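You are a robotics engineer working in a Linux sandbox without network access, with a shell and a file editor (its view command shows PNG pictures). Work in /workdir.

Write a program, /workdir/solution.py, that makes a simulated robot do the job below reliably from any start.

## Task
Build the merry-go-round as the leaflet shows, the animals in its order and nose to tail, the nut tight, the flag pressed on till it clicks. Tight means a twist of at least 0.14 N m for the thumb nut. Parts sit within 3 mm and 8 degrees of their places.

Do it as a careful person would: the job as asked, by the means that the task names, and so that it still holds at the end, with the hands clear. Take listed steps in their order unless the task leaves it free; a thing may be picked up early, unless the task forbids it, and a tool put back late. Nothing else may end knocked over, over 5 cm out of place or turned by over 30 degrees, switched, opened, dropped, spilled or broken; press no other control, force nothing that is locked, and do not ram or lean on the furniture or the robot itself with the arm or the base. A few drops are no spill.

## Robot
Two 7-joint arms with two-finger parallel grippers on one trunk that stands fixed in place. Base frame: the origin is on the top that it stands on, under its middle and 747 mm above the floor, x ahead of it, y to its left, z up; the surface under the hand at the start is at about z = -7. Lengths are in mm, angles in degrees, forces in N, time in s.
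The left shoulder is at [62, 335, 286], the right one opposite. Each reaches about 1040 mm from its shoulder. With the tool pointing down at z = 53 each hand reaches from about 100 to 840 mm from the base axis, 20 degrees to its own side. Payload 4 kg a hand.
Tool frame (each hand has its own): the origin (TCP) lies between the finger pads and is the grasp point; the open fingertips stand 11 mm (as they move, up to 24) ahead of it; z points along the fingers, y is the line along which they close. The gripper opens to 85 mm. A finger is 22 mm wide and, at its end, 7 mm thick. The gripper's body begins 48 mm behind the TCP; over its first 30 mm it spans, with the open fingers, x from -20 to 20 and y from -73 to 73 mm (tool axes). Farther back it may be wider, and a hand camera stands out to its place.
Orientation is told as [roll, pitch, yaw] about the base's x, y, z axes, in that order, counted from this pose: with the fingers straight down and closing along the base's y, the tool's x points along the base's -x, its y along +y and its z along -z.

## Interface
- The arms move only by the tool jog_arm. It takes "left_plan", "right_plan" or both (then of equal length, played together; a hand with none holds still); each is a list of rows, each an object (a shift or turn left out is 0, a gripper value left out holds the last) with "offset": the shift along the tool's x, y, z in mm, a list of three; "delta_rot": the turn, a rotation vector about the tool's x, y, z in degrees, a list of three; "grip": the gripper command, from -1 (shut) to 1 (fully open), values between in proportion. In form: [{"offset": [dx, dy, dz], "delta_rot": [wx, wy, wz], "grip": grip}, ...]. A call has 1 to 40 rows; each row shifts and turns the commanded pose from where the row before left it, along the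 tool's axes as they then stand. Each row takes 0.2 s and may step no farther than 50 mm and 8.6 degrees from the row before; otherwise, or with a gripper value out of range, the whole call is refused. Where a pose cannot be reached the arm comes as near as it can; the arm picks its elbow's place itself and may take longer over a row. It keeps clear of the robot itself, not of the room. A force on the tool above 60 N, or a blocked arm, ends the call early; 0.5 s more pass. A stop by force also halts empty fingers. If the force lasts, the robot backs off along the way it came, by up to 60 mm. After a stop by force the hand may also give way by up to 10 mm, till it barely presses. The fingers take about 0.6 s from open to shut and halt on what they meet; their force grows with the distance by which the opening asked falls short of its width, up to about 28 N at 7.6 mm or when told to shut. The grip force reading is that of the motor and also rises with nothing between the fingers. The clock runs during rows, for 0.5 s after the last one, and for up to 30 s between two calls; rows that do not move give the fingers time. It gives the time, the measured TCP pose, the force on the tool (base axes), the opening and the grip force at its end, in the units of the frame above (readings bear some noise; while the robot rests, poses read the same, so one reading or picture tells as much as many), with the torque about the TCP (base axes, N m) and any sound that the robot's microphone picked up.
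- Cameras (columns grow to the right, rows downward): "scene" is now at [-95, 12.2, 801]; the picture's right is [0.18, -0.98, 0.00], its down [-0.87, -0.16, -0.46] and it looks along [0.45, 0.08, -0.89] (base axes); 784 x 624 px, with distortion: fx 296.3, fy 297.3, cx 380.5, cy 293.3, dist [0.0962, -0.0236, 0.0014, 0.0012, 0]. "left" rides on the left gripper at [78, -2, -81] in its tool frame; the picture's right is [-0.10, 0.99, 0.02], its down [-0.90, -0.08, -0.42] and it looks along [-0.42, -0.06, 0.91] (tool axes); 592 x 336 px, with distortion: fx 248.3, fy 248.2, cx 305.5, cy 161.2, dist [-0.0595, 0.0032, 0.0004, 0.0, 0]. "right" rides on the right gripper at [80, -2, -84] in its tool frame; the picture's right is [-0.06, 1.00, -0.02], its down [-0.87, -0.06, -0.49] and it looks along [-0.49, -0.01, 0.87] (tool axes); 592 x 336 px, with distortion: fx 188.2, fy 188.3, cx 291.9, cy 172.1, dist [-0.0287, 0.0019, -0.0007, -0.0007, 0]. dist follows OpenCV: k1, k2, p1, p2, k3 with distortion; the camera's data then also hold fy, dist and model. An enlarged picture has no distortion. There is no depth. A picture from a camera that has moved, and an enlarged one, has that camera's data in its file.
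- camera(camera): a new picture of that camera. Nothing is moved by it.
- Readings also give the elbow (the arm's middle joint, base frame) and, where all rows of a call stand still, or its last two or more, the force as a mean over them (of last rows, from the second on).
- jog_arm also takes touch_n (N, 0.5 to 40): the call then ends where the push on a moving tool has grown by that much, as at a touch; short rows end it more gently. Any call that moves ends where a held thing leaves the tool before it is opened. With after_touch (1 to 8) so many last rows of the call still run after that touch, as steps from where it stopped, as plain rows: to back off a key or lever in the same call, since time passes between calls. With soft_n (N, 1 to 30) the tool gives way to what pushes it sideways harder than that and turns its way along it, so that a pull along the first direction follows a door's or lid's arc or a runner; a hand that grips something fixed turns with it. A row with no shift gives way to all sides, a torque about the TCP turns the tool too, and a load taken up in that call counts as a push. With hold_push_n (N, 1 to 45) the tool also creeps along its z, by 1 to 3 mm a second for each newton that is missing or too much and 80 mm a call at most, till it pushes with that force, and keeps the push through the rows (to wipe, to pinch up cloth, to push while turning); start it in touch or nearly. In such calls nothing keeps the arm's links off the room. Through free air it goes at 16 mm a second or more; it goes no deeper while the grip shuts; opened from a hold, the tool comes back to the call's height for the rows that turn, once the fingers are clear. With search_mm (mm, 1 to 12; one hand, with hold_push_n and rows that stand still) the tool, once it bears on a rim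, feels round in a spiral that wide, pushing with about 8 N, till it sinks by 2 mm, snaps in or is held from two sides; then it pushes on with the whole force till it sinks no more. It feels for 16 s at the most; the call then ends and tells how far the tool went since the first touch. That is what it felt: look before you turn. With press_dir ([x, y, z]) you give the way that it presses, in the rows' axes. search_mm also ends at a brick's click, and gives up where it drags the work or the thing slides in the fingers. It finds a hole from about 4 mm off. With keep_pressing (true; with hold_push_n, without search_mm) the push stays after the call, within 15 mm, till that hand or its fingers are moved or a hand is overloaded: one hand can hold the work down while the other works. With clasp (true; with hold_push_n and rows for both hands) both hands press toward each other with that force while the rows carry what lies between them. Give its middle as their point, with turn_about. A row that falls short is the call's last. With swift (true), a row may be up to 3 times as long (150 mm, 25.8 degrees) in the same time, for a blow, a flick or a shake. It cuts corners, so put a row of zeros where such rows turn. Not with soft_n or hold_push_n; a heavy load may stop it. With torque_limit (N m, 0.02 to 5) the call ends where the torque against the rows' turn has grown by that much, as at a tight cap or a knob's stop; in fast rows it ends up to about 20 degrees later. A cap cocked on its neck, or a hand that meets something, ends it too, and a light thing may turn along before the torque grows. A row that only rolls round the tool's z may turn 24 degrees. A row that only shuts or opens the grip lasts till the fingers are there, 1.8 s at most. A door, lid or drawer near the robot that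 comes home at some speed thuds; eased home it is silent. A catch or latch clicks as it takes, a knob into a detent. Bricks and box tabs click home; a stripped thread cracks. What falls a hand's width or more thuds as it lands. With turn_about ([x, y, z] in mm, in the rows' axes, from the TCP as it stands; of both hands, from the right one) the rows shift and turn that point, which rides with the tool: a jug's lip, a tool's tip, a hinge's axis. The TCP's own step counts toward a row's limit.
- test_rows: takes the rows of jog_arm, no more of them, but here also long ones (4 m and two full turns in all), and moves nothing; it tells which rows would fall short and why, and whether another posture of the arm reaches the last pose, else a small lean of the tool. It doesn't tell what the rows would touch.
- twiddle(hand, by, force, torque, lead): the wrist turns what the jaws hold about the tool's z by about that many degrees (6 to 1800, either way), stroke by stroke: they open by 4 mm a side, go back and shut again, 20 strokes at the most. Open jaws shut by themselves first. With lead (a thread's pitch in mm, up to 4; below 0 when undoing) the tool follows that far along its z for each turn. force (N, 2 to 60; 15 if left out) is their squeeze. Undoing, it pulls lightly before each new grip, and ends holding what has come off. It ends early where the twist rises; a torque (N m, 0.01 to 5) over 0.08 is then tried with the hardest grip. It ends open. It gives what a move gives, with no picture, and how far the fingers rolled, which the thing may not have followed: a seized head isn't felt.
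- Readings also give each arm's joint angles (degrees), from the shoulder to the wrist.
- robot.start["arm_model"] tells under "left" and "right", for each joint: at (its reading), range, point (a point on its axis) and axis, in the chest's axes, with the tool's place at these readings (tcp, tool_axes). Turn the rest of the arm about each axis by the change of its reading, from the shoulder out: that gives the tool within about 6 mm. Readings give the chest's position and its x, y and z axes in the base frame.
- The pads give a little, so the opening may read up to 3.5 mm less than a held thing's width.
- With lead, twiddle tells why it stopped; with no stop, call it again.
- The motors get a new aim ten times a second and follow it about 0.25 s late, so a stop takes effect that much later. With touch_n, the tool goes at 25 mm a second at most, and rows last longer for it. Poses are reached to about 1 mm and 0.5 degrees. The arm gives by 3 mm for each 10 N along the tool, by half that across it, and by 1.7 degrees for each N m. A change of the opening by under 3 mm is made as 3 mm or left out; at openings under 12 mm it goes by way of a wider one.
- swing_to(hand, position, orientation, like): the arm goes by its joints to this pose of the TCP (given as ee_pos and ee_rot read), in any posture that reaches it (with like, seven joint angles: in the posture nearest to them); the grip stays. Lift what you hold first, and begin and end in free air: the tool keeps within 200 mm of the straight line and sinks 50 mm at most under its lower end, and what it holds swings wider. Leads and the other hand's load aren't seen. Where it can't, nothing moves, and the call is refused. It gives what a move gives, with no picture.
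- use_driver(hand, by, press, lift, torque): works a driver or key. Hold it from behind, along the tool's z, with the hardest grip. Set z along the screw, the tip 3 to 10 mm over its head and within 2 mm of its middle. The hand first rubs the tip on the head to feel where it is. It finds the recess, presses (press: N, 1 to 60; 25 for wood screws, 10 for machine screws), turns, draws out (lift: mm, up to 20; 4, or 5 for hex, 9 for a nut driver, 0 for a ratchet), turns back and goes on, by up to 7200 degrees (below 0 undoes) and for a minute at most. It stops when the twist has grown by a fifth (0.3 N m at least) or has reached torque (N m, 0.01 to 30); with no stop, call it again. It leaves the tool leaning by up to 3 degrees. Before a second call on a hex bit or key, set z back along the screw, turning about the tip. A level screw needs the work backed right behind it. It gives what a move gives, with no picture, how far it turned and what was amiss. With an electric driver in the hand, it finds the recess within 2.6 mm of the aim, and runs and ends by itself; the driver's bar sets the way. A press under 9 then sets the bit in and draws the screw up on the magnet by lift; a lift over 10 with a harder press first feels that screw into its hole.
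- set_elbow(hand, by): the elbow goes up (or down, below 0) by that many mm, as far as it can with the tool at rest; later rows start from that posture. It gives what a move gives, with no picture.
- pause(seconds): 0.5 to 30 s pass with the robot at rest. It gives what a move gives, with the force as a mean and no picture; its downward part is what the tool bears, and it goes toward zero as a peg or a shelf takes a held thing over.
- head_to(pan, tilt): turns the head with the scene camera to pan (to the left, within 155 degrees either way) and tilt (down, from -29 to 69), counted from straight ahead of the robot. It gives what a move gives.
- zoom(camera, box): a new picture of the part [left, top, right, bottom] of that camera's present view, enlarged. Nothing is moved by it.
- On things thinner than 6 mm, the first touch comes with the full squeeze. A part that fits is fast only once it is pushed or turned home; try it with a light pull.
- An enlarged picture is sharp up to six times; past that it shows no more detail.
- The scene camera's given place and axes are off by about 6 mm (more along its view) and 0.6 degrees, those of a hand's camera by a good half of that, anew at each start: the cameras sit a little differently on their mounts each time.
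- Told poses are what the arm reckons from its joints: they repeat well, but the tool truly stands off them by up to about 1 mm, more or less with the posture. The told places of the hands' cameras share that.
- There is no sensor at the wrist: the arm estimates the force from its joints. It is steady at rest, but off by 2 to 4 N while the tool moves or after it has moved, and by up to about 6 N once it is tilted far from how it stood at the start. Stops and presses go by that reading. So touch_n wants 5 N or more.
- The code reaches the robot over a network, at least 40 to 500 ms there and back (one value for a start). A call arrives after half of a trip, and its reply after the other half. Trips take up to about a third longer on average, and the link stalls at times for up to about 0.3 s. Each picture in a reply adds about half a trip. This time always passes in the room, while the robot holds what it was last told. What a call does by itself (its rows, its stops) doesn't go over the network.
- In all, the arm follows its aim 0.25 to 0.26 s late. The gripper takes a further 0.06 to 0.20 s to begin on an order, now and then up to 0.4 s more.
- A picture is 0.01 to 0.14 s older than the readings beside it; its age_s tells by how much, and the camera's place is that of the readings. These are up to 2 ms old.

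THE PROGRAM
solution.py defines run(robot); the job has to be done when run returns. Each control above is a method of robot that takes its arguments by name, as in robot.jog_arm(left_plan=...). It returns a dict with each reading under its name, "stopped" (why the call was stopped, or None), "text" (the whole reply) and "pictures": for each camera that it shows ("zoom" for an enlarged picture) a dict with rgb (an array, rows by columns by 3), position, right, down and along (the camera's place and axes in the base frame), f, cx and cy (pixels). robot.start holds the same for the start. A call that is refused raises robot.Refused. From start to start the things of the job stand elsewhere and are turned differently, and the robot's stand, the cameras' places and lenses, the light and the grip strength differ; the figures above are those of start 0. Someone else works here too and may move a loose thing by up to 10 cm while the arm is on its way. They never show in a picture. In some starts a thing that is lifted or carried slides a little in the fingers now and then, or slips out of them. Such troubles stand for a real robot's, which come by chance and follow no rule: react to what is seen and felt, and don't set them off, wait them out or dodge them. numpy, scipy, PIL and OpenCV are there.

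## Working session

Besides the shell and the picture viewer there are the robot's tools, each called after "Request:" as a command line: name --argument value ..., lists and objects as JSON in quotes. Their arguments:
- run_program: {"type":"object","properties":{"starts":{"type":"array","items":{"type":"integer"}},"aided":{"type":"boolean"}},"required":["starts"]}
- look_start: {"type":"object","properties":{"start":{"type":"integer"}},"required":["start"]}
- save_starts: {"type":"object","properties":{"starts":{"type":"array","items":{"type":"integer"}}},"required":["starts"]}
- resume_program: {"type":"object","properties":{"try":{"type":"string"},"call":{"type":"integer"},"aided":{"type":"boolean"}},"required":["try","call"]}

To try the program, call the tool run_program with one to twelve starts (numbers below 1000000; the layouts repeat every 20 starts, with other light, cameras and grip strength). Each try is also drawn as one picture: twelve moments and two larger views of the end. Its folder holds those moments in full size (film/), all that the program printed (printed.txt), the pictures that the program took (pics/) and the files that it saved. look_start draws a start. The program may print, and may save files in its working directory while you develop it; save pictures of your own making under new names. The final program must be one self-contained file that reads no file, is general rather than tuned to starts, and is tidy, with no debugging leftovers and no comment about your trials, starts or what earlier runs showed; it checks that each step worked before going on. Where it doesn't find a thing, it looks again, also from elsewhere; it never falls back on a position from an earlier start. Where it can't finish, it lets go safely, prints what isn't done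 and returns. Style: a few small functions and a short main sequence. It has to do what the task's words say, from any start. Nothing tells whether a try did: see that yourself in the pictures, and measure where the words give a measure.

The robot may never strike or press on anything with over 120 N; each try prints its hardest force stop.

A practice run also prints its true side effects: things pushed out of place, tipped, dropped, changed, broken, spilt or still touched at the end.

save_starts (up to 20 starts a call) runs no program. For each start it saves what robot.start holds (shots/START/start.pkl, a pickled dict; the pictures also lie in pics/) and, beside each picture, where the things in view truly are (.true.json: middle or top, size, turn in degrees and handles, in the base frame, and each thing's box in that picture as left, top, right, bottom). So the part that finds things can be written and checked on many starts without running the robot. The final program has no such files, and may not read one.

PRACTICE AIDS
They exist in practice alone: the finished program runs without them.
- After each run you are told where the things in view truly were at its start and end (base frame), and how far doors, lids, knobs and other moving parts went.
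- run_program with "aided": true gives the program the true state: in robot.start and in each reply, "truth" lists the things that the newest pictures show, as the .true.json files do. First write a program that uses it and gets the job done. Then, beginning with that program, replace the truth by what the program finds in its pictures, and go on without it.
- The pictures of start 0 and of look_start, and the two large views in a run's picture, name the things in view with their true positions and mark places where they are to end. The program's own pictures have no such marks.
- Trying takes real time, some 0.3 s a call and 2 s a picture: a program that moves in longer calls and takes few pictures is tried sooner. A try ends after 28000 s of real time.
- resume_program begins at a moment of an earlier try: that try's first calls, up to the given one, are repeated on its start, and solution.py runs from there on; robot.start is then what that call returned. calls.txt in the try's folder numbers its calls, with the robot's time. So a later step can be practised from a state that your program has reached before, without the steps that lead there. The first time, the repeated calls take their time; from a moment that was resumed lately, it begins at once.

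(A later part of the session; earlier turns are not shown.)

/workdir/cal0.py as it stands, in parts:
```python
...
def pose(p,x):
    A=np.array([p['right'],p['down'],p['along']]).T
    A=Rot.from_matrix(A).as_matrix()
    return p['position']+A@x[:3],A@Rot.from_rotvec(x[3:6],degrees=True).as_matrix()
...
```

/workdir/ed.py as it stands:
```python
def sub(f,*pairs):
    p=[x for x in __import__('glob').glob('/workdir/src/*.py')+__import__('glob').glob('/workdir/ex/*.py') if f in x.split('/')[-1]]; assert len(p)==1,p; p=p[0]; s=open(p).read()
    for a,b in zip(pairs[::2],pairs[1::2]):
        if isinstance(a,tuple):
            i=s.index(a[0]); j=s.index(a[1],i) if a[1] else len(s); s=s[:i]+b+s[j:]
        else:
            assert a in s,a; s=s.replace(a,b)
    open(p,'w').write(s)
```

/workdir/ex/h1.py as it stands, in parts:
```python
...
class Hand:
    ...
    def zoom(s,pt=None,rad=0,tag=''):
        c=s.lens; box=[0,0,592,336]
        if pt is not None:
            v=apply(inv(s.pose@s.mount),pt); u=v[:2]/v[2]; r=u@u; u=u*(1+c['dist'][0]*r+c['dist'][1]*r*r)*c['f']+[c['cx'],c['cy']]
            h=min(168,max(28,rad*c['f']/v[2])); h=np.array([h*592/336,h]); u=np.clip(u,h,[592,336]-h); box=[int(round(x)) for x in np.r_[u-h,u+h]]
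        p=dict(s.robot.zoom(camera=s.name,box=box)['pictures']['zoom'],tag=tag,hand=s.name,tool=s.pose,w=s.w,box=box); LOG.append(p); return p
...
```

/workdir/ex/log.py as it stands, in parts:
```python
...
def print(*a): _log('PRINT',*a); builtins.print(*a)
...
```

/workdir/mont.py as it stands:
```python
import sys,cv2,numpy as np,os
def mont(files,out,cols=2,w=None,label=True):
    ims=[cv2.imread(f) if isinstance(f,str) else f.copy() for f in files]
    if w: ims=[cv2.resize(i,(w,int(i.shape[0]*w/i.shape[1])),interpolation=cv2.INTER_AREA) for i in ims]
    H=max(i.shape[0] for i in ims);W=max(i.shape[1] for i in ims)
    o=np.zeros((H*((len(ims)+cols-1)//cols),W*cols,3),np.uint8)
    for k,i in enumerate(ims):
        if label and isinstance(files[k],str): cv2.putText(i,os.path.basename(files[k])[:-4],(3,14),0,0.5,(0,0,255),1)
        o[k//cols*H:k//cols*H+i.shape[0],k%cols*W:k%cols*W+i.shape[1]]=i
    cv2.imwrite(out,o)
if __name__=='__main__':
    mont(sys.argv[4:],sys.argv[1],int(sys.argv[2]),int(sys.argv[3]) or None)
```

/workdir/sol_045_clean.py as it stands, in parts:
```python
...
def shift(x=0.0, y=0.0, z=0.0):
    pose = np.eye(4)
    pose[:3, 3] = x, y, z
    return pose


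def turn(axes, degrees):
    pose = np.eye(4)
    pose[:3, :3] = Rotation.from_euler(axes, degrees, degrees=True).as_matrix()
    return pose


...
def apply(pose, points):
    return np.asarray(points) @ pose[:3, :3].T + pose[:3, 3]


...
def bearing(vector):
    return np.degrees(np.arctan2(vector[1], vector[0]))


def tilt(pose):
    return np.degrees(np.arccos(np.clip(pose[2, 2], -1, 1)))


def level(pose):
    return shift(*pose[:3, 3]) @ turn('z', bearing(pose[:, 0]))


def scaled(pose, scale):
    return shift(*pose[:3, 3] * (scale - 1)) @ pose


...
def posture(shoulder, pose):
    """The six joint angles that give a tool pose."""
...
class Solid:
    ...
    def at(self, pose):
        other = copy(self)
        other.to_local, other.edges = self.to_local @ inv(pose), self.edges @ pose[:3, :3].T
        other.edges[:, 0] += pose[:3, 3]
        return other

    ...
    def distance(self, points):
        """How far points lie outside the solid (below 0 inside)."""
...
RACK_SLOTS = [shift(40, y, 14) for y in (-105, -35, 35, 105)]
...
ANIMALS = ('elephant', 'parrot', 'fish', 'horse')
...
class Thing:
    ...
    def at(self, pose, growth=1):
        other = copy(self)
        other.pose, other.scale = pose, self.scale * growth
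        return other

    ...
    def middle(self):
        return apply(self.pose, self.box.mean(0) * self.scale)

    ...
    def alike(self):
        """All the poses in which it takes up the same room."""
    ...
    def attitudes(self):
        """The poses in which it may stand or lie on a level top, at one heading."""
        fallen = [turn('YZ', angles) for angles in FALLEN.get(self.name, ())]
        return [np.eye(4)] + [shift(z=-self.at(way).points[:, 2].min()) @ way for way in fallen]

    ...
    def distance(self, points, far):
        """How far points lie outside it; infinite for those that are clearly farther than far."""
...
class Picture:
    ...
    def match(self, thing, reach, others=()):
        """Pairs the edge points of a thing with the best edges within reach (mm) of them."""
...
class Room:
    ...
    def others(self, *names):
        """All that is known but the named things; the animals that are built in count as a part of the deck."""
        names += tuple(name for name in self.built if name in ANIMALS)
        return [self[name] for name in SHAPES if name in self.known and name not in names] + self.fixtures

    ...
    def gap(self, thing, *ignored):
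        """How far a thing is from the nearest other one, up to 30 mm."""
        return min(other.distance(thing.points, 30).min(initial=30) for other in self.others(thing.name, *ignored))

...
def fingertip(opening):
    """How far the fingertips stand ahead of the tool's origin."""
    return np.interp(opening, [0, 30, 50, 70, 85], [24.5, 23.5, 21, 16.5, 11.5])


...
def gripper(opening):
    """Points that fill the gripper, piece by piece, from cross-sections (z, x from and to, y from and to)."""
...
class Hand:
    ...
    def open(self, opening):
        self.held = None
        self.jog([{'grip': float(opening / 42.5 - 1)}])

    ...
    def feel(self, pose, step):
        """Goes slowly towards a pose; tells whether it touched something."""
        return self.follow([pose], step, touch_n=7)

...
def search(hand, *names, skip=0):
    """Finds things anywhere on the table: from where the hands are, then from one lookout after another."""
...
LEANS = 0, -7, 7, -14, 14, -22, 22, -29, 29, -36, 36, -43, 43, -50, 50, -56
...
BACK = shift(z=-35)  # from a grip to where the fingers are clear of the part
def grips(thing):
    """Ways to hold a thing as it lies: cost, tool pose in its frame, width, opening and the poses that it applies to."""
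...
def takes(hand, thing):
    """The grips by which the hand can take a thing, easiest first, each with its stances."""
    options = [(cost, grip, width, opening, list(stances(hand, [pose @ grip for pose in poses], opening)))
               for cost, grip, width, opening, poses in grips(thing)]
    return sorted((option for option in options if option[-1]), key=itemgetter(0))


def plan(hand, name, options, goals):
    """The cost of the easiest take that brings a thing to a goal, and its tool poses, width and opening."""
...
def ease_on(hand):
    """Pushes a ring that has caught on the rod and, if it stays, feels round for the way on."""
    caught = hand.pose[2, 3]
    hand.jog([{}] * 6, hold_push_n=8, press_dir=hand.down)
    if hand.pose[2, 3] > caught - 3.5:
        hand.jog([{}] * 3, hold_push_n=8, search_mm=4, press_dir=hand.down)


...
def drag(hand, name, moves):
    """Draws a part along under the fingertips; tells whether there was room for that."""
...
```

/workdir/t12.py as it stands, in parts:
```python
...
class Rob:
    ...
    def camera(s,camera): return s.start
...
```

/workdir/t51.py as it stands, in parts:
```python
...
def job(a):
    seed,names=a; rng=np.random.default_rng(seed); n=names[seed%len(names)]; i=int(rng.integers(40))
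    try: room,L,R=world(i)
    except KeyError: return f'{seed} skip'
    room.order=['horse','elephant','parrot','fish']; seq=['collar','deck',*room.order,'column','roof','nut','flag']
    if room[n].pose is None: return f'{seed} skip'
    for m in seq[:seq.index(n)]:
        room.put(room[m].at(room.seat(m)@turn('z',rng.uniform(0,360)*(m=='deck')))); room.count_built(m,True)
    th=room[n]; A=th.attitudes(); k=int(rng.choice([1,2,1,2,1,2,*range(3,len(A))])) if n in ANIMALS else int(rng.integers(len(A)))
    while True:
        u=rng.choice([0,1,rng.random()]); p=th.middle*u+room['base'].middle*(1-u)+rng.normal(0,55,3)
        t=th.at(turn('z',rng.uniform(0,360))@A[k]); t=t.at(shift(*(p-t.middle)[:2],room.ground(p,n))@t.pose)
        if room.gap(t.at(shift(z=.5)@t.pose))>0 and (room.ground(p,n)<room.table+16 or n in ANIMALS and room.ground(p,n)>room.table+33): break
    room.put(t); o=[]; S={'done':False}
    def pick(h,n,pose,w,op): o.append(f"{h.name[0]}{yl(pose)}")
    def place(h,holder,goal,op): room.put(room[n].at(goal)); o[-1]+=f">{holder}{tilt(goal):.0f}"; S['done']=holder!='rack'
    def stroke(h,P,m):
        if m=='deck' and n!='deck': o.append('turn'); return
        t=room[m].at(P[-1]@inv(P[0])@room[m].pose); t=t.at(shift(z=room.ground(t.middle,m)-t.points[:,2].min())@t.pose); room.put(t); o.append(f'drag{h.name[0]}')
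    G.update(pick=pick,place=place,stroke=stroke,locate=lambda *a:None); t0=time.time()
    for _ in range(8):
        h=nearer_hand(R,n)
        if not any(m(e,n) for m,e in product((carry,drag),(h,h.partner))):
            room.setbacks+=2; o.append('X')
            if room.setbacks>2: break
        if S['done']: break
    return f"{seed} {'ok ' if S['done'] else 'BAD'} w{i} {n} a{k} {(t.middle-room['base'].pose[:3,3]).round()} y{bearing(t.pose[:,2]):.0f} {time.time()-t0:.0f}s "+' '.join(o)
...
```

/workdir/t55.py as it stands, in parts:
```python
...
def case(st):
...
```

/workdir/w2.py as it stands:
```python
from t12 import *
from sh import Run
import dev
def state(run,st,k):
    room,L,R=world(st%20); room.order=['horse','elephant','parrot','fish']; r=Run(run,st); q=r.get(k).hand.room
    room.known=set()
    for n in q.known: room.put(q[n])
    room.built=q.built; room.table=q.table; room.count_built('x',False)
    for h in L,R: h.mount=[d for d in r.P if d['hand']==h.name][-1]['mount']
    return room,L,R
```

```bash
cd /workdir && cat > t56.py <<'EOF'
from t55 import *
room,L,R=case(int(sys.argv[1])); th=room['elephant']; room.setbacks=2
G=drag.__globals__; G['LEANS']=LEANS+(-63,-70)
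def why(h,poses,opening):
    own=np.concatenate(gripper(round(opening))); need=.8+(fingertip(opening)-own[:,2])/22
    pts=np.array([apply(p,own) for p in poses]); o=''
    for t in room.others('elephant'):
        g=t.distance(pts,25)-need
        if g.min()<4: o+=f'{t.name[:4]}{g.min():.1f} '
    g=pts[...,2]-room.table-need
    if g.min()<0: o+=f'table{g.min():.1f} '
    return o
def jl(h,P):
    o=''
    for p in P@BACK,P,shift(z=max(60,260-P[2,3]))@P:
        q=posture(h.shoulder,p); bad=(q<h.limits[0])|(q>h.limits[1]); o+=''.join(f'q{i+1}={q[i]:.0f}' for i in np.nonzero(bad)[0])+','
    return o.strip(',')
rack=level(room['rack'].pose); slots=[rack@scaled(s,th.scale)@turn('z',y) for s,y in product(RACK_SLOTS,(0,180))]; slots=[s for s in slots if room.gap(th.at(s),'rack')>5]
print([(s[:2,3].round(),round(bearing(s[:,0]))) for s in slots])
for cost,grip,w,op,poses in grips(th):
    if poses and op-w<10:
        if tilt(slots[0]@grip)>115: print(yl(th.pose@grip),' | '.join(str(yl(s@grip))+why(R,[s@grip,s@grip@BACK],op)+jl(R,s@grip) for s in slots))
        if sys.argv[1]=='66' and abs(yl(th.pose@grip)[1])<30: P=th.pose@grip; print('   take',yl(P),why(R,[P,P@BACK],op),'R',jl(R,P),'L',jl(L,P))
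EOF
(timeout 500 python t56.py 58 > /tmp/a 2>&1 &  timeout 500 python t56.py 66 > /tmp/b 2>&1; wait); cat /tmp/a /tmp/b
```

```text
0.8374502479465368 [183.46 -60.23  -2.38] 90.33129201184953 154.30708490751692 -7.442982887783124 -9.0 [310.97  20.91  50.74] [270.   47.   69.2]
[(array([ 338., -231.]), 5), (array([ 338., -231.]), -175), (array([326., -96.]), 5), (array([326., -96.]), -175)]
(154, -29) (95, 61)flag-3.3 parr-7.5 table-9.9  | (-85, 61)base-13.3 deck-2.4 colu-6.5 fish-7.5 rack-12.1 table-9.9  | (95, 61)colu-6.0 parr-10.5 fish-7.8 rack-12.1 table-9.9 q4=73,q4=81 | (-85, 61)base-15.4 deck-9.9 table-9.9 q5=114
(154, -36) (95, 54)flag-0.7 parr-7.3  | (-85, 54)base-10.2 colu-4.8 fish-4.6 rack-6.1  | (95, 54)colu-4.8 parr-5.0 fish-5.0 rack-6.1 q4=76,q4=85 | (-85, 54)base-12.0 deck-10.8 
(154, -43) (95, 47)parr-1.5  | (-85, 47)colu0.5 fish-1.1  | (95, 47)colu-0.9 fish-1.5 q4=78,q4=87 | (-85, 47)base-7.6 deck-8.7 
(154, -50) (95, 40)parr1.3  | (-85, 40)fish2.3  | (95, 40)colu3.7 fish1.5 q4=78,q4=89 | (-85, 40)base-8.8 deck-8.7 
(154, -56) (95, 34) | (-85, 34) | (95, 34)q4=75,q4=87 | (-85, 34)base-9.6 deck-7.0 
(154, -63) (95, 27) | (-85, 27) | (95, 27)q4=82 | (-85, 27)base-6.2 deck-4.6 
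(154, -70) (95, 20) | (-85, 20) | (95, 20) | (-85, 20)
(-25, 29) (-85, -61)parr-7.5  | (95, -61)base-13.3 colu-6.5 fish-7.5  | (-85, -61)colu-6.0 fish-7.8 q4=73,q4=81 | (95, -61)base-9.1 deck-10.0 q5=114
(-25, 36) (-85, -54)parr-7.3  | (95, -54)base4.0 colu-4.8 fish-4.6  | (-85, -54)colu-4.8 fish-5.0 q4=76,q4=85 | (95, -54)base-8.9 deck-9.8 
(-25, 43) (-85, -47)parr-1.5  | (95, -47)colu0.5 fish-1.1  | (-85, -47)colu-0.9 fish-1.5 q4=78,q4=87 | (95, -47)base-9.1 deck-9.0 
(-25, 50) (-85, -40)parr1.3  | (95, -40)fish2.3  | (-85, -40)colu3.7 fish1.5 q4=78,q4=89 | (95, -40)base-7.2 deck-2.8 
0.9557741522167366 [ 64.81 153.1    0.42] 90.11222566887304 -51.775156514290174 -4.906001724850234 -9.0 [175.17  80.44  49.86] [195.   124.    68.05]
[(array([ 328., -212.]), 4), (array([ 328., -212.]), -176), (array([ 324., -145.]), 4), (array([ 324., -145.]), -176)]
   take (-51, 0)  R q1=88,q1=88,q1=88 L q3=154q5=4,q3=156q4=-173q5=10
   take (-51, -7)  R q1=85,q1=85 L q3=148q5=15,q3=150q5=5
   take (-51, 7) arm1.4  R q1=91,q1=91,q1=91 L q1=-94q3=160q4=157q5=9,q1=-93q3=162q4=172,q1=-93
   take (-51, -14) mast-5.3  R  L q3=142,q3=144q5=16
   take (-51, 14) arm-17.3  R q1=94,q1=93,q1=93 L q1=-108q3=163q4=143,q1=-105q3=163q4=160,q1=-105
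   take (-51, -22) mast-5.2  R  L 
   take (-51, 22) arm-16.9  R q1=96,q1=96,q1=96 L q1=-131q3=163q4=120,q1=-124q3=163q4=145,q1=-124
(-51, -29) (94, 61)table-10.5  | (-86, 61)parr-9.6 fish-10.6 rack-11.6 table-10.5  | (94, 61)table-10.5 q4=72 | (-86, 61)nut3.9 parr-9.9 fish-7.4 rack-11.6 table-10.5 
   take (-51, -29) deck-0.4 mast-10.5  R q4=80,q4=90 L 
   take (-51, 29) arm-17.3  R q1=98,q1=98,q1=98 L q1=-154q3=163q4=109,q1=-144q3=163q4=134,q1=-144q3=141
(-51, -36) (94, 54) | (-86, 54)parr-8.8 fish-10.6 rack-6.5  | (94, 54)q4=76 | (-86, 54)parr-10.0 fish-3.7 rack-6.5 
(-51, -43) (94, 47) | (-86, 47)fish-8.1  | (94, 47)q4=79 | (-86, 47)parr-7.9 fish-0.5 
(-51, -50) (94, 40) | (-86, 40)fish-6.6  | (94, 40)q4=81 | (-86, 40)parr-5.9 fish2.6 
(-51, -56) (94, 34) | (-86, 34)fish0.5  | (94, 34)q4=81 | (-86, 34)parr1.0 
(-51, -63) (94, 27) | (-86, 27) | (94, 27)q4=78 | (-86, 27)
(-51, -70) (94, 20) | (-86, 20) | (94, 20) | (-86, 20)
   take (128, 0) mast-0.3  R q1=88,q1=88,q1=88 L q3=154q5=4,q3=156q4=-173q5=10
   take (128, -7)  R q1=91,q1=91,q1=91 L q1=-94q3=160q4=157q5=9,q1=-93q3=162q4=172,q1=-93
   take (128, 7) mast-3.2  R q1=85,q1=85 L q3=148q5=15,q3=150q5=5
   take (128, -14) arm-16.2  R q1=94,q1=93,q1=93 L q1=-108q3=163q4=143,q1=-105q3=163q4=160,q1=-105
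   take (128, 14) mast-5.0  R  L q3=142,q3=144q5=16
   take (128, -22) arm-17.2  R q1=96,q1=96,q1=96 L q1=-131q3=163q4=120,q1=-124q3=163q4=145,q1=-124
   take (128, 22) mast-5.0  R  L 
   take (128, -29) arm-17.0  R q1=98,q1=98,q1=98 L q1=-154q3=163q4=109,q1=-144q3=163q4=134,q1=-144q3=141
(128, 29) (-86, -61) | (94, -61)fish-7.7  | (-86, -61)q4=72 | (94, -61)parr-9.9 fish-7.4 
   take (128, 29) deck-0.4 mast-10.5  R q4=80,q4=90 L 
(128, 36) (-86, -54) | (94, -54)fish-6.3  | (-86, -54)q4=76 | (94, -54)parr-7.0 fish-3.7 
(128, 43) (-86, -47) | (94, -47) | (-86, -47)q4=79 | (94, -47)fish-0.5 
(128, 50) (-86, -40) | (94, -40) | (-86, -40)q4=81 | (94, -40)fish2.6 
```

```bash
cd /workdir && cat > t57.py <<'EOF'
from t55 import *
room,L,R=case(int(sys.argv[1])); thing=room['elephant']; room.setbacks=2; hand=R
G=drag.__globals__
if len(sys.argv)>2: G['LEANS']=LEANS+(-63,-70)
rack=level(room['rack'].pose); options=takes(R,thing)
slots = [rack @ scaled(slot, thing.scale) @ turn('z', yaw) for slot, yaw in product(RACK_SLOTS, (0, 180))]
slots = [slot for slot in slots if thing.name in ANIMALS and room.gap(thing.at(slot), 'rack') > 5]
ways = [thing.at(way) for way in thing.attitudes()[thing.name in ANIMALS:] if tilt(way) < tilt(thing.pose) + 25]
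way=sorted(ways, key=lambda way: -way.pose[2, :3] @ thing.pose[2, :3])[0]
for x, y in product((-5, -35), range(90, -91, -45)):
    o=''
    for yaw in range(0,360,30):
        top=rack @ scaled(shift(x, y, 14), thing.scale) @ turn('z', yaw) @ shift(*-way.middle[:2]) @ way.alike()[0]
        g=room.gap(thing.at(top),'rack')
        if g<15: o+=' .... '; continue
        on=takes(R,thing.at(top)); c=plan(R,'elephant',on,slots)[0]
        o+=f' {g:2.0f}'+('F' if c<np.inf and plan(R,'elephant',options,[top])[1] else '-')+('O ' if c<np.inf else '- ')
    print(x,y,o,flush=True)
EOF
(timeout 550 python t57.py 58 > /tmp/a 2>&1 &  timeout 550 python t57.py 58 1 > /tmp/b 2>&1; wait); cat /tmp/a /tmp/b
```

```text
0.8374502479465368 [183.46 -60.23  -2.38] 90.33129201184953 154.30708490751692 -7.442982887783124 -9.0 [310.97  20.91  50.74] [270.   47.   69.2]
-5 90  24--  21--  16--  15--  23FO  24--  18--  17--  19--  ....  17--  21-- 
-5 45  ....  ....  ....  ....  ....  ....  ....  ....  ....  ....  ....  .... 
-5 0  ....  ....  ....  ....  ....  ....  ....  ....  ....  ....  ....  .... 
-5 -45  30--  30--  30--  30--  30--  30--  30--  30--  30--  30--  30--  30-- 
-5 -90  ....  ....  ....  ....  ....  ....  ....  ....  ....  ....  ....  .... 
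-35 90  16--  18FO  17--  ....  ....  17--  19--  ....  ....  ....  ....  .... 
-35 45  ....  ....  ....  ....  ....  ....  ....  ....  ....  ....  ....  .... 
-35 0  ....  ....  ....  ....  ....  ....  ....  ....  ....  ....  ....  .... 
-35 -45  30--  30--  30--  30--  30--  30--  30--  30--  30--  30--  30--  30-- 
-35 -90  30--  30--  30--  30--  30--  30--  30--  30--  30--  30--  30--  30-- 
0.8374502479465368 [183.46 -60.23  -2.38] 90.33129201184953 154.30708490751692 -7.442982887783124 -9.0 [310.97  20.91  50.74] [270.   47.   69.2]
-5 90  24--  21--  16--  15--  23FO  24--  18--  17--  19--  ....  17--  21-- 
-5 45  ....  ....  ....  ....  ....  ....  ....  ....  ....  ....  ....  .... 
-5 0  ....  ....  ....  ....  ....  ....  ....  ....  ....  ....  ....  .... 
-5 -45  30--  30--  30--  30--  30--  30--  30--  30--  30--  30--  30--  30-- 
-5 -90  ....  ....  ....  ....  ....  ....  ....  ....  ....  ....  ....  .... 
-35 90  16--  18FO  17--  ....  ....  17--  19--  ....  ....  ....  ....  .... 
-35 45  ....  ....  ....  ....  ....  ....  ....  ....  ....  ....  ....  .... 
-35 0  ....  ....  ....  ....  ....  ....  ....  ....  ....  ....  ....  .... 
-35 -45  30--  30--  30--  30--  30--  30--  30--  30--  30--  30--  30--  30-- 
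-35 -90  30--  30--  30--  30--  30--  30--  30--  30--  30--  30--  30--  30-- 
```

```bash
cd /workdir && awk '$1>=548 && $1<=562 || $1>=885' runs/045_start66/calls.txt | tr '\n' ';' | sed 's/ s jog_arm//g'; echo; grep -h "lower \(horse\|elephant\|parrot\|fish\)" runs/04[123]_*/log.txt | sed 's/.*lower //' | awk '{print $2, int($NF+100.5)-100}' | sort | uniq -c | tr '\n' ';'; cat > solution.py <<'EOF'
import numpy as np
def run(robot):
    def show(tag, r):
        c = robot.camera(camera='left'); p = c['pictures']['left']
        d = np.array([180, 100, 50.]) - p['position']; u, v = [p[k] + p['f'] * (d @ p[a]) / (d @ p['along']) for k, a in (('cx', 'right'), ('cy', 'down'))]
        robot.zoom(camera='left', box=[int(u - 80), int(v - 45), int(u + 80), int(v + 45)]); c2 = robot.camera(camera='right')
        print(tag, r['right_ee_pos'], r['right_ee_rot'], r['right_gripper_width'], r['right_contact_force'], [{k: t[k] for k in ('centre', 'yaw', 'tilt') if k in t} for t in c['truth'] + c2['truth'] if 'eleph' in str(t.get('name'))][:1])
    show('lowered', robot.start)
    w = robot.start['right_gripper_width']
    show('opened', robot.jog_arm(right_plan=[{'grip': (w + 14) / 42.5 - 1}]))
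    show('back', robot.jog_arm(right_plan=[{'offset': [0, 0, -35 / 3]}] * 3))
EOF
```

```text
548 1131.8 s set_elbow;549 1132.7;550 1132.8 s zoom;551 1135.6;552 1137.5;553 1137.7 s zoom;554 1138.6;555 1138.8 s zoom;556 1139.0 s zoom;557 1143.3 s zoom;558 1146.7;559 1147.7;560 1149.4;561 1150.3;562 1151.1;885 1834.5 s set_elbow;886 1836.1;887 1836.3 s zoom;888 1839.1;889 1840.3 s set_elbow;890 1841.4;891 1841.6 s zoom;892 1842.6;893 1842.8 s zoom;894 1843.1 s zoom;895 1846.3 s zoom;896 1848.5;897 1849.4;898 1850.3;899 1851.2;900 1852.1;901 1853.0;902 1854.2;903 1855.0;904 1856.0;905 1858.5;906 1859.6;907 1861.7;908 1863.8;909 1864.8;910 1865.0 s zoom;911 1867.7;912 1869.7;913 1870.8;914 1871.0 s zoom;915 1872.0;916 1872.1 s zoom;917 1872.4 s zoom;918 1875.6 s zoom;919 1877.8;920 1878.7;921 1879.6;922 1880.4;923 1881.3;924 1882.3;925 1883.2;926 1884.1;927 1885.0;928 1888.3;929 1889.4;930 1890.7;931 1892.7;932 1894.8;933 1896.7;934 1898.6;935 1900.5;936 1901.5;
      1 False -12;      1 False 4;      1 False 5;      4 False 8;      1 False 9;     65 True -1;     16 True -2;      1 True -4;      1 True -8;     45 True 0;     11 True 1;      2 True 2;      2 True 3;
```

Request:
resume_program --try "045_start66" --call 569 --aided true

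```text
start 66: the program ran to its end; ended at 1165 s after 11 calls; force stops 0; side effects: none; picture: runs/046_start66/film.png
truly, at the start (base frame, mm): merry-go-round base middle [195.0, 123.0, 68.0], turned -95.0 degrees; round deck middle [195.0, 480.0, 12.0], turned 85.0 degrees; cone roof middle [219.0, 315.0, 14.0], turned 155.0 degrees; wooden horse middle [323.0, -145.0, 25.0], turned -177.0 degrees; wooden elephant middle [329.0, -212.0, 23.0], turned 4.0 degrees; wooden parrot middle [314.0, -12.0, 24.0], turned 4.0 degrees; wooden fish middle [319.0, -78.0, 24.0], turned 7.0 degrees; brass collar middle [168.0, -299.0, -4.0], turned -74.0 degrees; wooden column middle [243.0, -102.0, 25.0], turned 91.0 degrees; thumb nut middle [312.0, 59.0, -3.0], turned 10.0 degrees; wooden flag middle [152.0, -192.0, 3.0], turned 104.0 degrees; leaflet middle [492.0, 124.0, 124.0], turned -81.0 degrees; printed napkin middle [529.0, -268.0, 24.0], its own corners [[565.0, -242.0, -1.0], [549.0, -340.0, 5.0], [447.0, -223.0, 35.0], [519.0, -184.0, -9.0]], 18% lying open; plywood rack middle [283.0, -114.0, -2.0], turned -87.0 degrees
truly, at the end (base frame, mm): merry-go-round base middle [195.0, 123.0, 68.0], turned -95.0 degrees; round deck middle [195.0, 124.0, 33.0], turned -114.0 degrees; cone roof middle [219.0, 315.0, 14.0], turned 155.0 degrees; wooden horse middle [152.0, 143.0, 50.0], turned -114.0 degrees; wooden elephant middle [51.0, 132.0, -4.0], turned -78.0 degrees; wooden parrot middle [314.0, -12.0, 24.0], turned 3.0 degrees; wooden fish middle [319.0, -78.0, 24.0], turned 7.0 degrees; wooden column middle [243.0, -102.0, 25.0], turned 91.0 degrees; thumb nut middle [312.0, 59.0, -3.0], turned 10.0 degrees; wooden flag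 middle [152.0, -192.0, 3.0], turned 104.0 degrees; plywood rack middle [283.0, -114.0, -2.0], turned -87.0 degrees; leaflet middle [492.0, 124.0, 124.0], turned -81.0 degrees; plywood board middle [242.0, 411.0, -5.0], turned -83.0 degrees; yellow t-shirt middle [473.0, 539.0, 27.0], its own corners (two of the hem, then the upper outer ends) [[552.0, 548.0, -3.0], [481.0, 535.0, -3.0], [419.0, 634.0, -4.0], [532.0, 465.0, -4.0]], the middle of its top edge [388.0, 557.0, 0.0], 20% lying open; plastic tub middle [476.0, 548.0, 38.0], turned -87.0 degrees
lowered [188.5, 74.4, 76.7] [-0.6, 32.6, -24.9] 9.8 [-0.2, 1.2, 2.4] [{'centre': [178.0, 78.0, 54.0], 'yaw': -25.0, 'tilt': 5}]
opened [187.6, 73.9, 76.7] [-0.6, 32.6, -24.9] 24.2 [-0.2, 1.6, 1.0] [{'centre': [52.0, 131.0, 0.0], 'yaw': -74.0, 'tilt': 91}]
back [205.5, 65.4, 106.2] [-0.6, 32.5, -24.9] 24.2 [-0.6, 1.5, -0.2] [{'centre': [51.0, 132.0, -4.0], 'yaw': -78.0, 'tilt': 90}]
```

```bash
cd /workdir && ls runs/046_start66/pics/*.png; python mont.py v/a.png 2 592 runs/045_start66/pics/613_zoom.png runs/045_start66/pics/610_zoom.png $(ls runs/046_start66/pics/*zoom.png | head -1) $(ls runs/046_start66/pics/*right.png | tail -3 | head -1); grep -B3 -A3 "lower \(horse\|elephant\|parrot\|fish\) True.*short -[3-9]" runs/04[123]_*/log.txt | cut -c1-220 | sed 's/  */ /g'
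```

```text
runs/046_start66/pics/628_left.png
runs/046_start66/pics/629_zoom.png
runs/046_start66/pics/630_right.png
runs/046_start66/pics/632_left.png
runs/046_start66/pics/633_zoom.png
runs/046_start66/pics/634_right.png
runs/046_start66/pics/636_left.png
runs/046_start66/pics/637_zoom.png
runs/046_start66/pics/638_right.png
runs/041_start36/log.txt-1368 glance deck True p149 0.73 d[ 0.3 -0.1 0. ] y-132.8
runs/041_start36/log.txt-1380 #642 set_elbow ['by'] [356. 86.9 142.4] F [ 0.3 -0.8 1.9] w 9.6 
runs/041_start36/log.txt-1396 #652 jog_arm ['touch_n'] [356.3 86.8 75. ] F [ 0.1 -2. 4.9] w 9.6 stopped in row 22 (right hand): TOUCH
runs/041_start36/log.txt:1396 lower parrot True (-42, -29) short -7.8
runs/041_start36/log.txt-1399 place deck
runs/041_start36/log.txt-1406 spot r parrot p152 0.92 [431. 27.2 -5.5] y77 t91.0 err[-1. -0.8 -0.5] y76 t90
runs/041_start36/log.txt-1420 look parrot (-99, 0) p153 0.87 [429.8 27.7 -3.7] y77 t91.3 err[-2.2 -0.3 1.3] y76 t90
--
runs/043_start50/log.txt-738 #401 jog_arm ['touch_n'] [ 389.8 -227.8 69.3] F [ 0.9 -0.8 0. ] w 10.0 
runs/043_start50/log.txt-739 #402 jog_arm ['touch_n'] [ 389.6 -227.9 66.9] F [ 0.7 -1.2 1.2] w 10.0 
runs/043_start50/log.txt-743 #403 jog_arm ['touch_n'] [ 390.3 -228.1 48.3] F [ 0.5 -1.3 1.7] w 10.0 stopped in row 18 (right hand): TOUCH
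runs/043_start50/log.txt:743 lower elephant True (-172, 7) short -3.6
runs/043_start50/log.txt-746 place rack
runs/043_start50/log.txt-751 #408 set_elbow ['by'] [ 418.5 -268.8 141.1] F [-0.8 -0.9 1. ] w 24.4 
runs/043_start50/log.txt-751 look elephant (140, 15) p99 0.90 [ 377.5 -229.9 28.2] y8 t0.2 err[-0.5 1.1 -0.8] y8 t0
```

View /workdir/v/a.png

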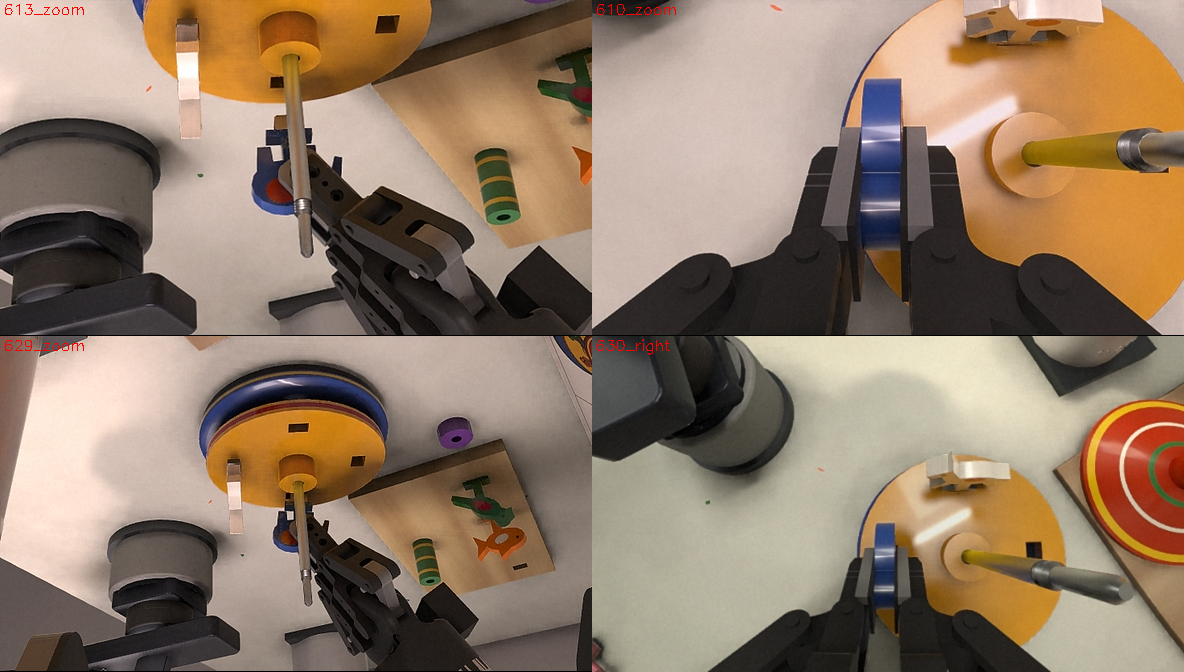

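```bash
cd /workdir && cat > solution.py <<'EOF'
import numpy as np
from scipy.spatial.transform import Rotation as R
def run(robot):
    def show(tag, r):
        c = robot.camera(camera='right')
        print(tag, r['right_ee_pos'], r['right_ee_rot'], r['right_gripper_width'], r['right_contact_force'], bool(r.get('stopped')), [[t[k] for k in ('centre', 'yaw', 'tilt') if k in t] for t in c['truth'] if 'eleph' in str(t.get('name')) or 'deck' in str(t.get('name'))])
    r = robot.start; show('hover', r)
    down = -(R.from_euler('xyz', r['right_ee_rot'], degrees=True) * R.from_euler('y', 180, degrees=True)).as_matrix()[2]
    for n in 12, 5, 4, 4, 4:
        r = robot.jog_arm(right_plan=[{'offset': (down * 1.3).tolist()}] * n, touch_n=7); show('down', r)
        if r['stopped']: break
EOF
```

```text
(no output)
```

Request:
resume_program --try "045_start66" --call 562 --aided true

```text
start 66: the program ran to its end; ended at 1161 s after 9 calls; force stops 0; side effects: mgr elephant is still touched; picture: runs/047_start66/film.png
truly, at the start (base frame, mm): merry-go-round base middle [195.0, 123.0, 68.0], turned -95.0 degrees; round deck middle [195.0, 480.0, 12.0], turned 85.0 degrees; cone roof middle [219.0, 315.0, 14.0], turned 155.0 degrees; wooden horse middle [323.0, -145.0, 25.0], turned -177.0 degrees; wooden elephant middle [329.0, -212.0, 23.0], turned 4.0 degrees; wooden parrot middle [314.0, -12.0, 24.0], turned 4.0 degrees; wooden fish middle [319.0, -78.0, 24.0], turned 7.0 degrees; brass collar middle [168.0, -299.0, -4.0], turned -74.0 degrees; wooden column middle [243.0, -102.0, 25.0], turned 91.0 degrees; thumb nut middle [312.0, 59.0, -3.0], turned 10.0 degrees; wooden flag middle [152.0, -192.0, 3.0], turned 104.0 degrees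; leaflet middle [492.0, 124.0, 124.0], turned -81.0 degrees; printed napkin middle [529.0, -268.0, 24.0], its own corners [[565.0, -242.0, -1.0], [549.0, -340.0, 5.0], [447.0, -223.0, 35.0], [519.0, -184.0, -9.0]], 18% lying open; plywood rack middle [283.0, -114.0, -2.0], turned -87.0 degrees
truly, at the end (base frame, mm): merry-go-round base middle [195.0, 123.0, 68.0], turned -95.0 degrees; round deck middle [195.0, 123.0, 34.0], turned -114.0 degrees; cone roof middle [219.0, 315.0, 14.0], turned 155.0 degrees; wooden horse middle [151.0, 142.0, 51.0], turned -114.0 degrees; wooden elephant middle [178.0, 78.0, 54.0], turned -25.0 degrees; wooden parrot middle [314.0, -12.0, 24.0], turned 3.0 degrees; wooden fish middle [319.0, -78.0, 24.0], turned 7.0 degrees; brass collar middle [195.0, 124.0, 15.0], turned 17.0 degrees; wooden column middle [243.0, -102.0, 25.0], turned 91.0 degrees; thumb nut middle [312.0, 59.0, -3.0], turned 10.0 degrees; wooden flag middle [152.0, -192.0, 3.0], turned 104.0 degrees; plywood rack middle [283.0, -114.0, -2.0], turned -87.0 degrees; leaflet middle [492.0, 124.0, 124.0], turned -81.0 degrees; plywood board middle [242.0, 411.0, -5.0], turned -83.0 degrees; yellow t-shirt middle [473.0, 539.0, 27.0], its own corners (two of the hem, then the upper outer ends) [[552.0, 548.0, -3.0], [481.0, 535.0, -3.0], [419.0, 634.0, -4.0], [532.0, 465.0, -4.0]], the middle of its top edge [388.0, 557.0, 0.0], 20% lying open; plastic tub middle [476.0, 548.0, 38.0], turned -87.0 degrees
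hover [187.8, 73.9, 105.2] [-1.0, 32.4, -25.1] 9.8 [0.5, 2.0, 1.1] False [[[195.0, 123.0, 33.0], -115.0, 0], [[178.0, 77.0, 83.0], -25.0, 5]]
down [187.5, 73.7, 89.4] [-1.0, 32.4, -25.1] 9.8 [-1.0, 0.3, 1.8] False [[[195.0, 123.0, 33.0], -115.0, 0], [[178.0, 77.0, 67.0], -25.0, 5]]
down [187.1, 73.1, 82.3] [-1.0, 32.4, -25.1] 9.8 [-0.9, 0.3, 0.9] False [[[195.0, 123.0, 33.0], -115.0, 0], [[177.0, 77.0, 60.0], -25.0, 5]]
down [187.8, 73.9, 78.0] [-0.9, 32.5, -25.1] 9.8 [-0.4, 1.8, 1.9] False [[[195.0, 123.0, 33.0], -114.0, 0], [[178.0, 77.0, 56.0], -25.0, 5]]
down [188.0, 74.1, 76.9] [-0.5, 32.6, -24.9] 9.8 [-0.3, 1.3, 2.0] True [[[195.0, 123.0, 34.0], -114.0, 3], [[178.0, 78.0, 54.0], -25.0, 5]]
```

Request:
resume_program --try "045_start66" --call 921 --aided true

```text
start 66: the program ran to its end; ended at 1890 s after 9 calls; force stops 0; side effects: mgr elephant is still touched; picture: runs/048_start66/film.png
truly, at the start (base frame, mm): merry-go-round base middle [195.0, 123.0, 68.0], turned -95.0 degrees; round deck middle [195.0, 480.0, 12.0], turned 85.0 degrees; cone roof middle [219.0, 315.0, 14.0], turned 155.0 degrees; wooden horse middle [323.0, -145.0, 25.0], turned -177.0 degrees; wooden elephant middle [329.0, -212.0, 23.0], turned 4.0 degrees; wooden parrot middle [314.0, -12.0, 24.0], turned 4.0 degrees; wooden fish middle [319.0, -78.0, 24.0], turned 7.0 degrees; brass collar middle [168.0, -299.0, -4.0], turned -74.0 degrees; wooden column middle [243.0, -102.0, 25.0], turned 91.0 degrees; thumb nut middle [312.0, 59.0, -3.0], turned 10.0 degrees; wooden flag middle [152.0, -192.0, 3.0], turned 104.0 degrees; leaflet middle [492.0, 124.0, 124.0], turned -81.0 degrees; printed napkin middle [529.0, -268.0, 24.0], its own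 corners [[565.0, -242.0, -1.0], [549.0, -340.0, 5.0], [447.0, -223.0, 35.0], [519.0, -184.0, -9.0]], 18% lying open; plywood rack middle [283.0, -114.0, -2.0], turned -87.0 degrees
truly, at the end (base frame, mm): merry-go-round base middle [195.0, 123.0, 68.0], turned -95.0 degrees; round deck middle [195.0, 123.0, 34.0], turned -24.0 degrees; cone roof middle [219.0, 315.0, 14.0], turned 155.0 degrees; wooden horse middle [176.0, 79.0, 51.0], turned -24.0 degrees; wooden elephant middle [240.0, 104.0, 54.0], turned 65.0 degrees; wooden parrot middle [314.0, -12.0, 24.0], turned 3.0 degrees; wooden fish middle [319.0, -78.0, 24.0], turned 7.0 degrees; wooden column middle [243.0, -102.0, 25.0], turned 91.0 degrees; thumb nut middle [312.0, 59.0, -3.0], turned 10.0 degrees; wooden flag middle [152.0, -192.0, 3.0], turned 104.0 degrees; plywood rack middle [283.0, -114.0, -2.0], turned -87.0 degrees; leaflet middle [492.0, 124.0, 124.0], turned -81.0 degrees; plywood board middle [242.0, 411.0, -5.0], turned -83.0 degrees; yellow t-shirt middle [473.0, 539.0, 27.0], its own corners (two of the hem, then the upper outer ends) [[552.0, 548.0, -3.0], [481.0, 535.0, -3.0], [419.0, 634.0, -4.0], [532.0, 465.0, -4.0]], the middle of its top edge [388.0, 557.0, 0.0], 20% lying open; plastic tub middle [476.0, 548.0, 38.0], turned -87.0 degrees
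hover [257.8, 95.3, 99.5] [1.4, 44.4, -23.5] 42.9 [-2.0, 2.1, -0.8] False [[[194.0, 123.0, 33.0], -25.0, 0], [[240.0, 103.0, 80.0], 65.0, 5]]
down [257.5, 95.3, 84.1] [1.3, 44.4, -23.5] 42.9 [-2.6, 2.4, -0.1] False [[[194.0, 123.0, 33.0], -25.0, 0], [[239.0, 103.0, 65.0], 65.0, 5]]
down [257.5, 95.5, 78.4] [1.4, 44.4, -23.5] 42.9 [-2.7, 2.9, 0.4] False [[[194.0, 123.0, 33.0], -25.0, 0], [[240.0, 103.0, 59.0], 65.0, 5]]
down [258.1, 95.7, 73.6] [1.4, 44.4, -23.5] 42.9 [-1.7, 2.6, 1.2] False [[[195.0, 123.0, 34.0], -25.0, 2], [[240.0, 103.0, 54.0], 65.0, 5]]
down [258.4, 96.0, 73.4] [1.6, 44.6, -23.3] 42.9 [-1.6, 2.6, 1.5] True [[[195.0, 123.0, 34.0], -24.0, 2], [[240.0, 104.0, 54.0], 65.0, 5]]
```

```bash
cd /workdir && cp sol_045_clean.py solution.py; cat > /tmp/s.py <<'EOF'
import glob,re
import numpy as np
rows=[]
for f in sorted(glob.glob('/workdir/runs/04[0123]_*/log.txt')):
    L=[re.sub(r'\s+',' ',l).replace('[ ','[') for l in open(f)]; cur=None
    for i,l in enumerate(L):
        m=re.match(r'\s*\d+ pick (\w+) (\(.*?\))',l)
        if m: cur=m.groups()
        if ' check_hold ' in l: ch=l
        m=re.match(r'\s*\d+ lower (horse|elephant|parrot|fish) (\w+) (\(.*?\)) short (\S+)',l)
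        if m:
            nxt=next((x for x in L[i:] if 'is_seated' in x),''); pl=next((x for x in L[i+1:] if ' place ' in x or ' lower ' in x),'')
            e=re.search(r'err\[(.*?)\]',ch); e=np.array(e.group(1).split(),float) if e else np.zeros(3)
            ok='True' in nxt; rows.append((m.group(2),'deck' in pl,ok,float(m.group(4)),e))
            if m.group(2)=='False' or abs(e[2])>2.2 or float(m.group(4))>1.4 or ('deck' in pl and not ok): print(f[14:25],cur,m.groups()[1:],pl.split()[-1][:5],ok,ch.split('check_hold')[1][:150])
print(len(rows),sum(r[0]=='True' and r[1] for r in rows),sum(r[0]=='True' and r[1] and not r[2] for r in rows))
EOF
python /tmp/s.py
```

```text
040_start18 ('fish', '(-175, 22)') ('True', '(-54, 23)', '-1.1') deck True  p114 own0.81 both0.50>0.73/2/10 fix0.82[0.1 2. 0. ] d[2. 0.4 -1.8 0.3 0.7 -0.1] [233.1 18. 76.7] y-55 t0.9 err[1.1 -1. -2.3] y-55 t0 
040_start22 ('horse', '(178, 22)') ('False', '(127, 22)', '9.7') -1.1 True  p74 own0.57 both0.52>0.64/2/10 fix0.81[-2.4 2. 0.2] d[3.4 -0.3 1.8 -0.4 -0.1 -0. ] [298.5 -116.3 88.1] y127 t0.5 err[-2.5 1.7 2.1] y127 t0 
040_start28 ('parrot', '(11, -22)') ('False', '(2, -21)', '8.5') -1.2 True  p109 own0.94 both0.85>0.85/2/10 fix0.84[-0.9 -1.7 0. ] d[-0.6 1.1 0.3 -0. 0.7 -0.5] [268. -68.2 90.8] y1 t0.6 err[-0. -1.2 -0.2] y2 t0 
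041_start36 ('elephant', '(3, 0)') ('False', '(-176, -1)', '-11.7') way False  p95 own0.69 both0.39>0.46/2/19 fix0.86[-3. -3.6 0. ] d[-0.7 0.4 -14.6 0.3 1. 0.6] [387.1 -177.5 36.5] y4 t0.9 err[-0.9 -0.5 -13.5] y3 t1 
041_start36 ('elephant', '(3, 0)') ('True', '(3, -23)', '3.0') 3.4 False  p100 own0.80 both0.21>0.56/2/19 fix0.85[-3. -3.6 -0. ] d[-12.7 0.4 12.1 0.2 22. 0.1] [382. -177.7 61. ] y4 t22.0 err[-6. 0.3 -4. ] y3 t1 
041_start36 ('elephant', '(-13, -5)') ('True', '(153, 55)', '3.4') rack False  p113 own0.52 both0.36>0.68/2/10 fix0.86[-3. -3.6 -0. ] d[1.5 0.6 0.8 0.1 -0.4 -0.1] [336.7 -121.1 53.8] y-28 t79.3 err[-0.3 0.9 0.8] y-26 t79 
041_start36 ('parrot', '(4, -22)') ('True', '(-42, -29)', '-7.8') deck False  p146 own0.64 both0.38>0.42/2/19 fix0.78[-4. -3.8 -0.3] d[-6.3 0.9 -16. 0.1 6.6 -0.3] [346.9 95.4 63.8] y137 t6.7 err[1.9 -3.6 -14.2] y137 t0 
042_start32 ('parrot', '(0, -29)') ('True', '(-1, -29)', '1.5') way False  p154 own0.87 both0.83>0.83/2/10 fix0.70[-0.2 1.6 0.7] d[-0.4 -0.2 1. 0.3 0. 0.2] [311.8 114. 91. ] y145 t0.3 err[-0.2 0. 0. ] y145 t0 
042_start39 ('elephant', '(-8, 0)') ('True', '(172, 11)', '2.2') rack False  p93 own0.71 both0.41>0.51/2/19 fix0.81[0.7 1.5 0.3] d[3.7 -0.1 -4.2 -0.1 -11.1 -0.1] [322.7 -474.3 53.7] y-8 t11.2 err[-0.3 -0.3 -5.3] y-8 t0 
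042_start40 ('horse', '(13, -29)') ('False', '(-38, -26)', '8.3') 8.0 True  p150 own0.85 both0.52>0.70/2/10 fix0.72[-4.5 -3.8 0. ] d[2. 1.2 1.1 -0.7 -2.5 -0.1] [309.1 53.4 81.4] y142 t2.3 err[-1.9 -0.6 0.4] y142 t0 
042_start40 ('horse', '(13, -29)') ('False', '(-38, -27)', '8.0') 8.4 True  p155 own0.90 both0.70>0.79/2/10 fix0.72[-4.5 -3.8 -0. ] d[-0.5 0.1 -0.1 0. 0.5 -0.4] [309.5 52.7 80.3] y141 t0.3 err[-1.5 -0.3 -0.7] y142 t2 
042_start40 ('horse', '(13, -29)') ('False', '(-37, -27)', '8.4') 8.1 True  p160 own0.82 both0.69>0.74/2/10 fix0.68[-4.4 -3.9 -0. ] d[0.2 0. 0.5 -0. 0.2 -0.1] [307.7 52.6 80. ] y141 t0.3 err[-1.3 -0.4 0. ] y142 t2 
042_start40 ('horse', '(13, -29)') ('False', '(-38, -30)', '8.1') 0.4 True  p165 own0.90 both0.79>0.79/2/10 fix0.69[-3.6 -2.4 1.2] d[-1. -0. -2. 0.1 2.2 -0. ] [310.5 53.9 78.5] y141 t2.2 err[-1.5 -0.1 0.5] y142 t4 
042_start40 ('parrot', '(13, -29)') ('True', '(-26, -31)', '-2.1') deck True  p200 own0.65 both0.45>0.71/2/10 fix0.83[-2.2 0.1 -0.1] d[0.2 -0.4 -5.5 0.8 -1.3 0.1] [256.7 -29. 72.5] y-26 t1.5 err[-1.3 -1. -3.5] y-26 t2 
043_start48 ('fish', '(11, -14)') ('False', '(99, -14)', '8.6') 0.8 True  p128 own0.94 both0.93>0.94/1/10 fix0.82[0.2 -0.2 0.2] d[0.1 -0. 0.3 -0.1 -0.2 -0.1] [217.8 -26.7 90.6] y-80 t0.2 err[0.8 -0.7 0.6] y-80 t0 
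043_start50 ('elephant', '(10, 0)') ('False', '(-172, 0)', '5.1') -3.6 False  p90 own0.74 both0.39>0.45/2/19 fix0.80[1.6 5.4 1. ] d[-2.9 0.2 -3.9 0.2 0.3 0.2] [375.4 -229.7 56.5] y8 t0.4 err[-2.6 0.3 -4.5] y8 t0 
043_start50 ('elephant', '(10, 0)') ('True', '(-172, 7)', '-3.6') rack False  p95 own0.73 both0.42>0.47/2/19 fix0.80[1.7 5.4 1. ] d[3.7 0.5 -0.2 0.8 -6.8 0.1] [380.7 -231.6 59.6] y8 t7.3 err[-0.3 0.4 -4.4] y8 t1 
043_start51 ('parrot', '(-179, 29)') ('False', '(150, 28)', '4.4') -1.8 True  p129 own0.77 both0.78>0.78/2/10 fix0.86[0.1 -0.2 0.2] d[-0.8 -0.3 0.1 0.6 1. 0.3] [261.2 -87.4 76.4] y-28 t1.1 err[0.2 0.6 -0.6] y-28 t1 
190 165 1
```

```bash
cd /workdir && cat > /tmp/e.py <<'EOF'
import sys; sys.path.insert(0,'/workdir')
from ed import sub
sub('h_build',
'"""A plan that puts a thing on the rack, in a slot if it can, so that another grip takes it on from there."""',
'"""A plan that puts a thing in a slot of the rack, else on or before it, so that another grip takes it on from there."""',
("    tops = [rack @ scaled(shift(x, y, 14)","    roomiest = "),
"""    places = [*product((-5, -35), range(90, -91, -45), [14]), *product([-115], range(200, -101, -75), [0])]
    tops = [rack @ scaled(shift(*place), thing.scale) @ turn('z', yaw) @ shift(*-way.middle[:2]) @ way.alike()[0]
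            for way in sorted(ways, key=lambda way: -way.pose[2, :3] @ thing.pose[2, :3])[:3]
            for place, yaw in product(places, range(0, 360, 30))]
""",
("def lower(hand","def place("),
'''def lower(hand, depth, slack=6, on_rod=False):
    """Lowers the held thing, feeling its way where it catches on the rod; tells whether it rests at about that depth."""
    height = hand.pose[2, 3] - depth
    for tries in range(5 * on_rod, -1, -1):
        touched = hand.feel(shift(z=height - 13 - hand.pose[2, 3]) @ hand.pose, 2.5 if on_rod else 1.3)
        if hand.pose[2, 3] < height + slack:
            return touched
        if tries:
            ease_on(hand)
    return False


''',
"""    goal = inv(level(room[holder].pose)) @ shift(z=rise) @ goal
""",
"""    slack = 10 if rise > 65 else 3.5 if on_rod else 2.3 if name in ANIMALS and tilt(goal) < 20 else 6
    goal = inv(level(room[holder].pose)) @ shift(z=rise) @ goal
""",
"lower(hand, rise - 15, on_rod)","lower(hand, rise - 15, slack, on_rod)")
sub('h_build',"shift(*place), thing.scale)","shift(*site), thing.scale)","for place, yaw in product(places,","for site, yaw in product(sites,","    places = [*product((-5","    sites = [*product((-5")
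sub('m_main',"for _ in range(14):","for _ in range(20):")
EOF
python /tmp/e.py; grep -n "'lower'" -B3 -A3 ex/log.py; grep -n "lower" ex/log.py; sed -i 's/(carry,drag)/(carry,work_free)/' t51.py; sed -i "s/G.update(pick=pick,/G.update(shove=lambda *a:False,pick=pick,/" t51.py; timeout 200 python t55.py 58; awk 'length>125' src/*.py
```

```text
62:_low=lower
63:def lower(h,z,*a):
64:    z0=h.pose[2,3]; r=_low(h,z,*a); _log(' lower',h.held.name,r,_yl(h.pose),f'short {h.pose[2,3]-z0+z:.1f}'); return r
0.8374502479465368 [183.46 -60.23  -2.38] 90.33129201184953 154.30708490751692 -7.442982887783124 -9.0 [310.97  20.91  50.74] [270.   47.   69.2]
PICK right (154, -7) (44.68571428571428, 58.68571428571428)
PLACE rack [ 292.18 -130.81    9.46] 89.99999999999999 124.99999999999999
right 30 [(-25, -56), (-25, -50), (-25, -43), (-25, -36), (-25, -29), (-25, -22), (-25, -14), (-25, -7), (154, -7), (154, 0), (154, 7), (154, 14), (154, 22), (154, 29), (154, 36)] True 50.19717288017273
PICK left (154, -7) (44.68571428571428, 58.68571428571428)
PLACE rack [ 292.18 -130.81    9.46] 89.99999999999999 124.99999999999999
left 12 [(-25, -14), (-25, -7), (154, -7), (154, 0), (154, 7), (154, 14)] True 18.37393856048584
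```

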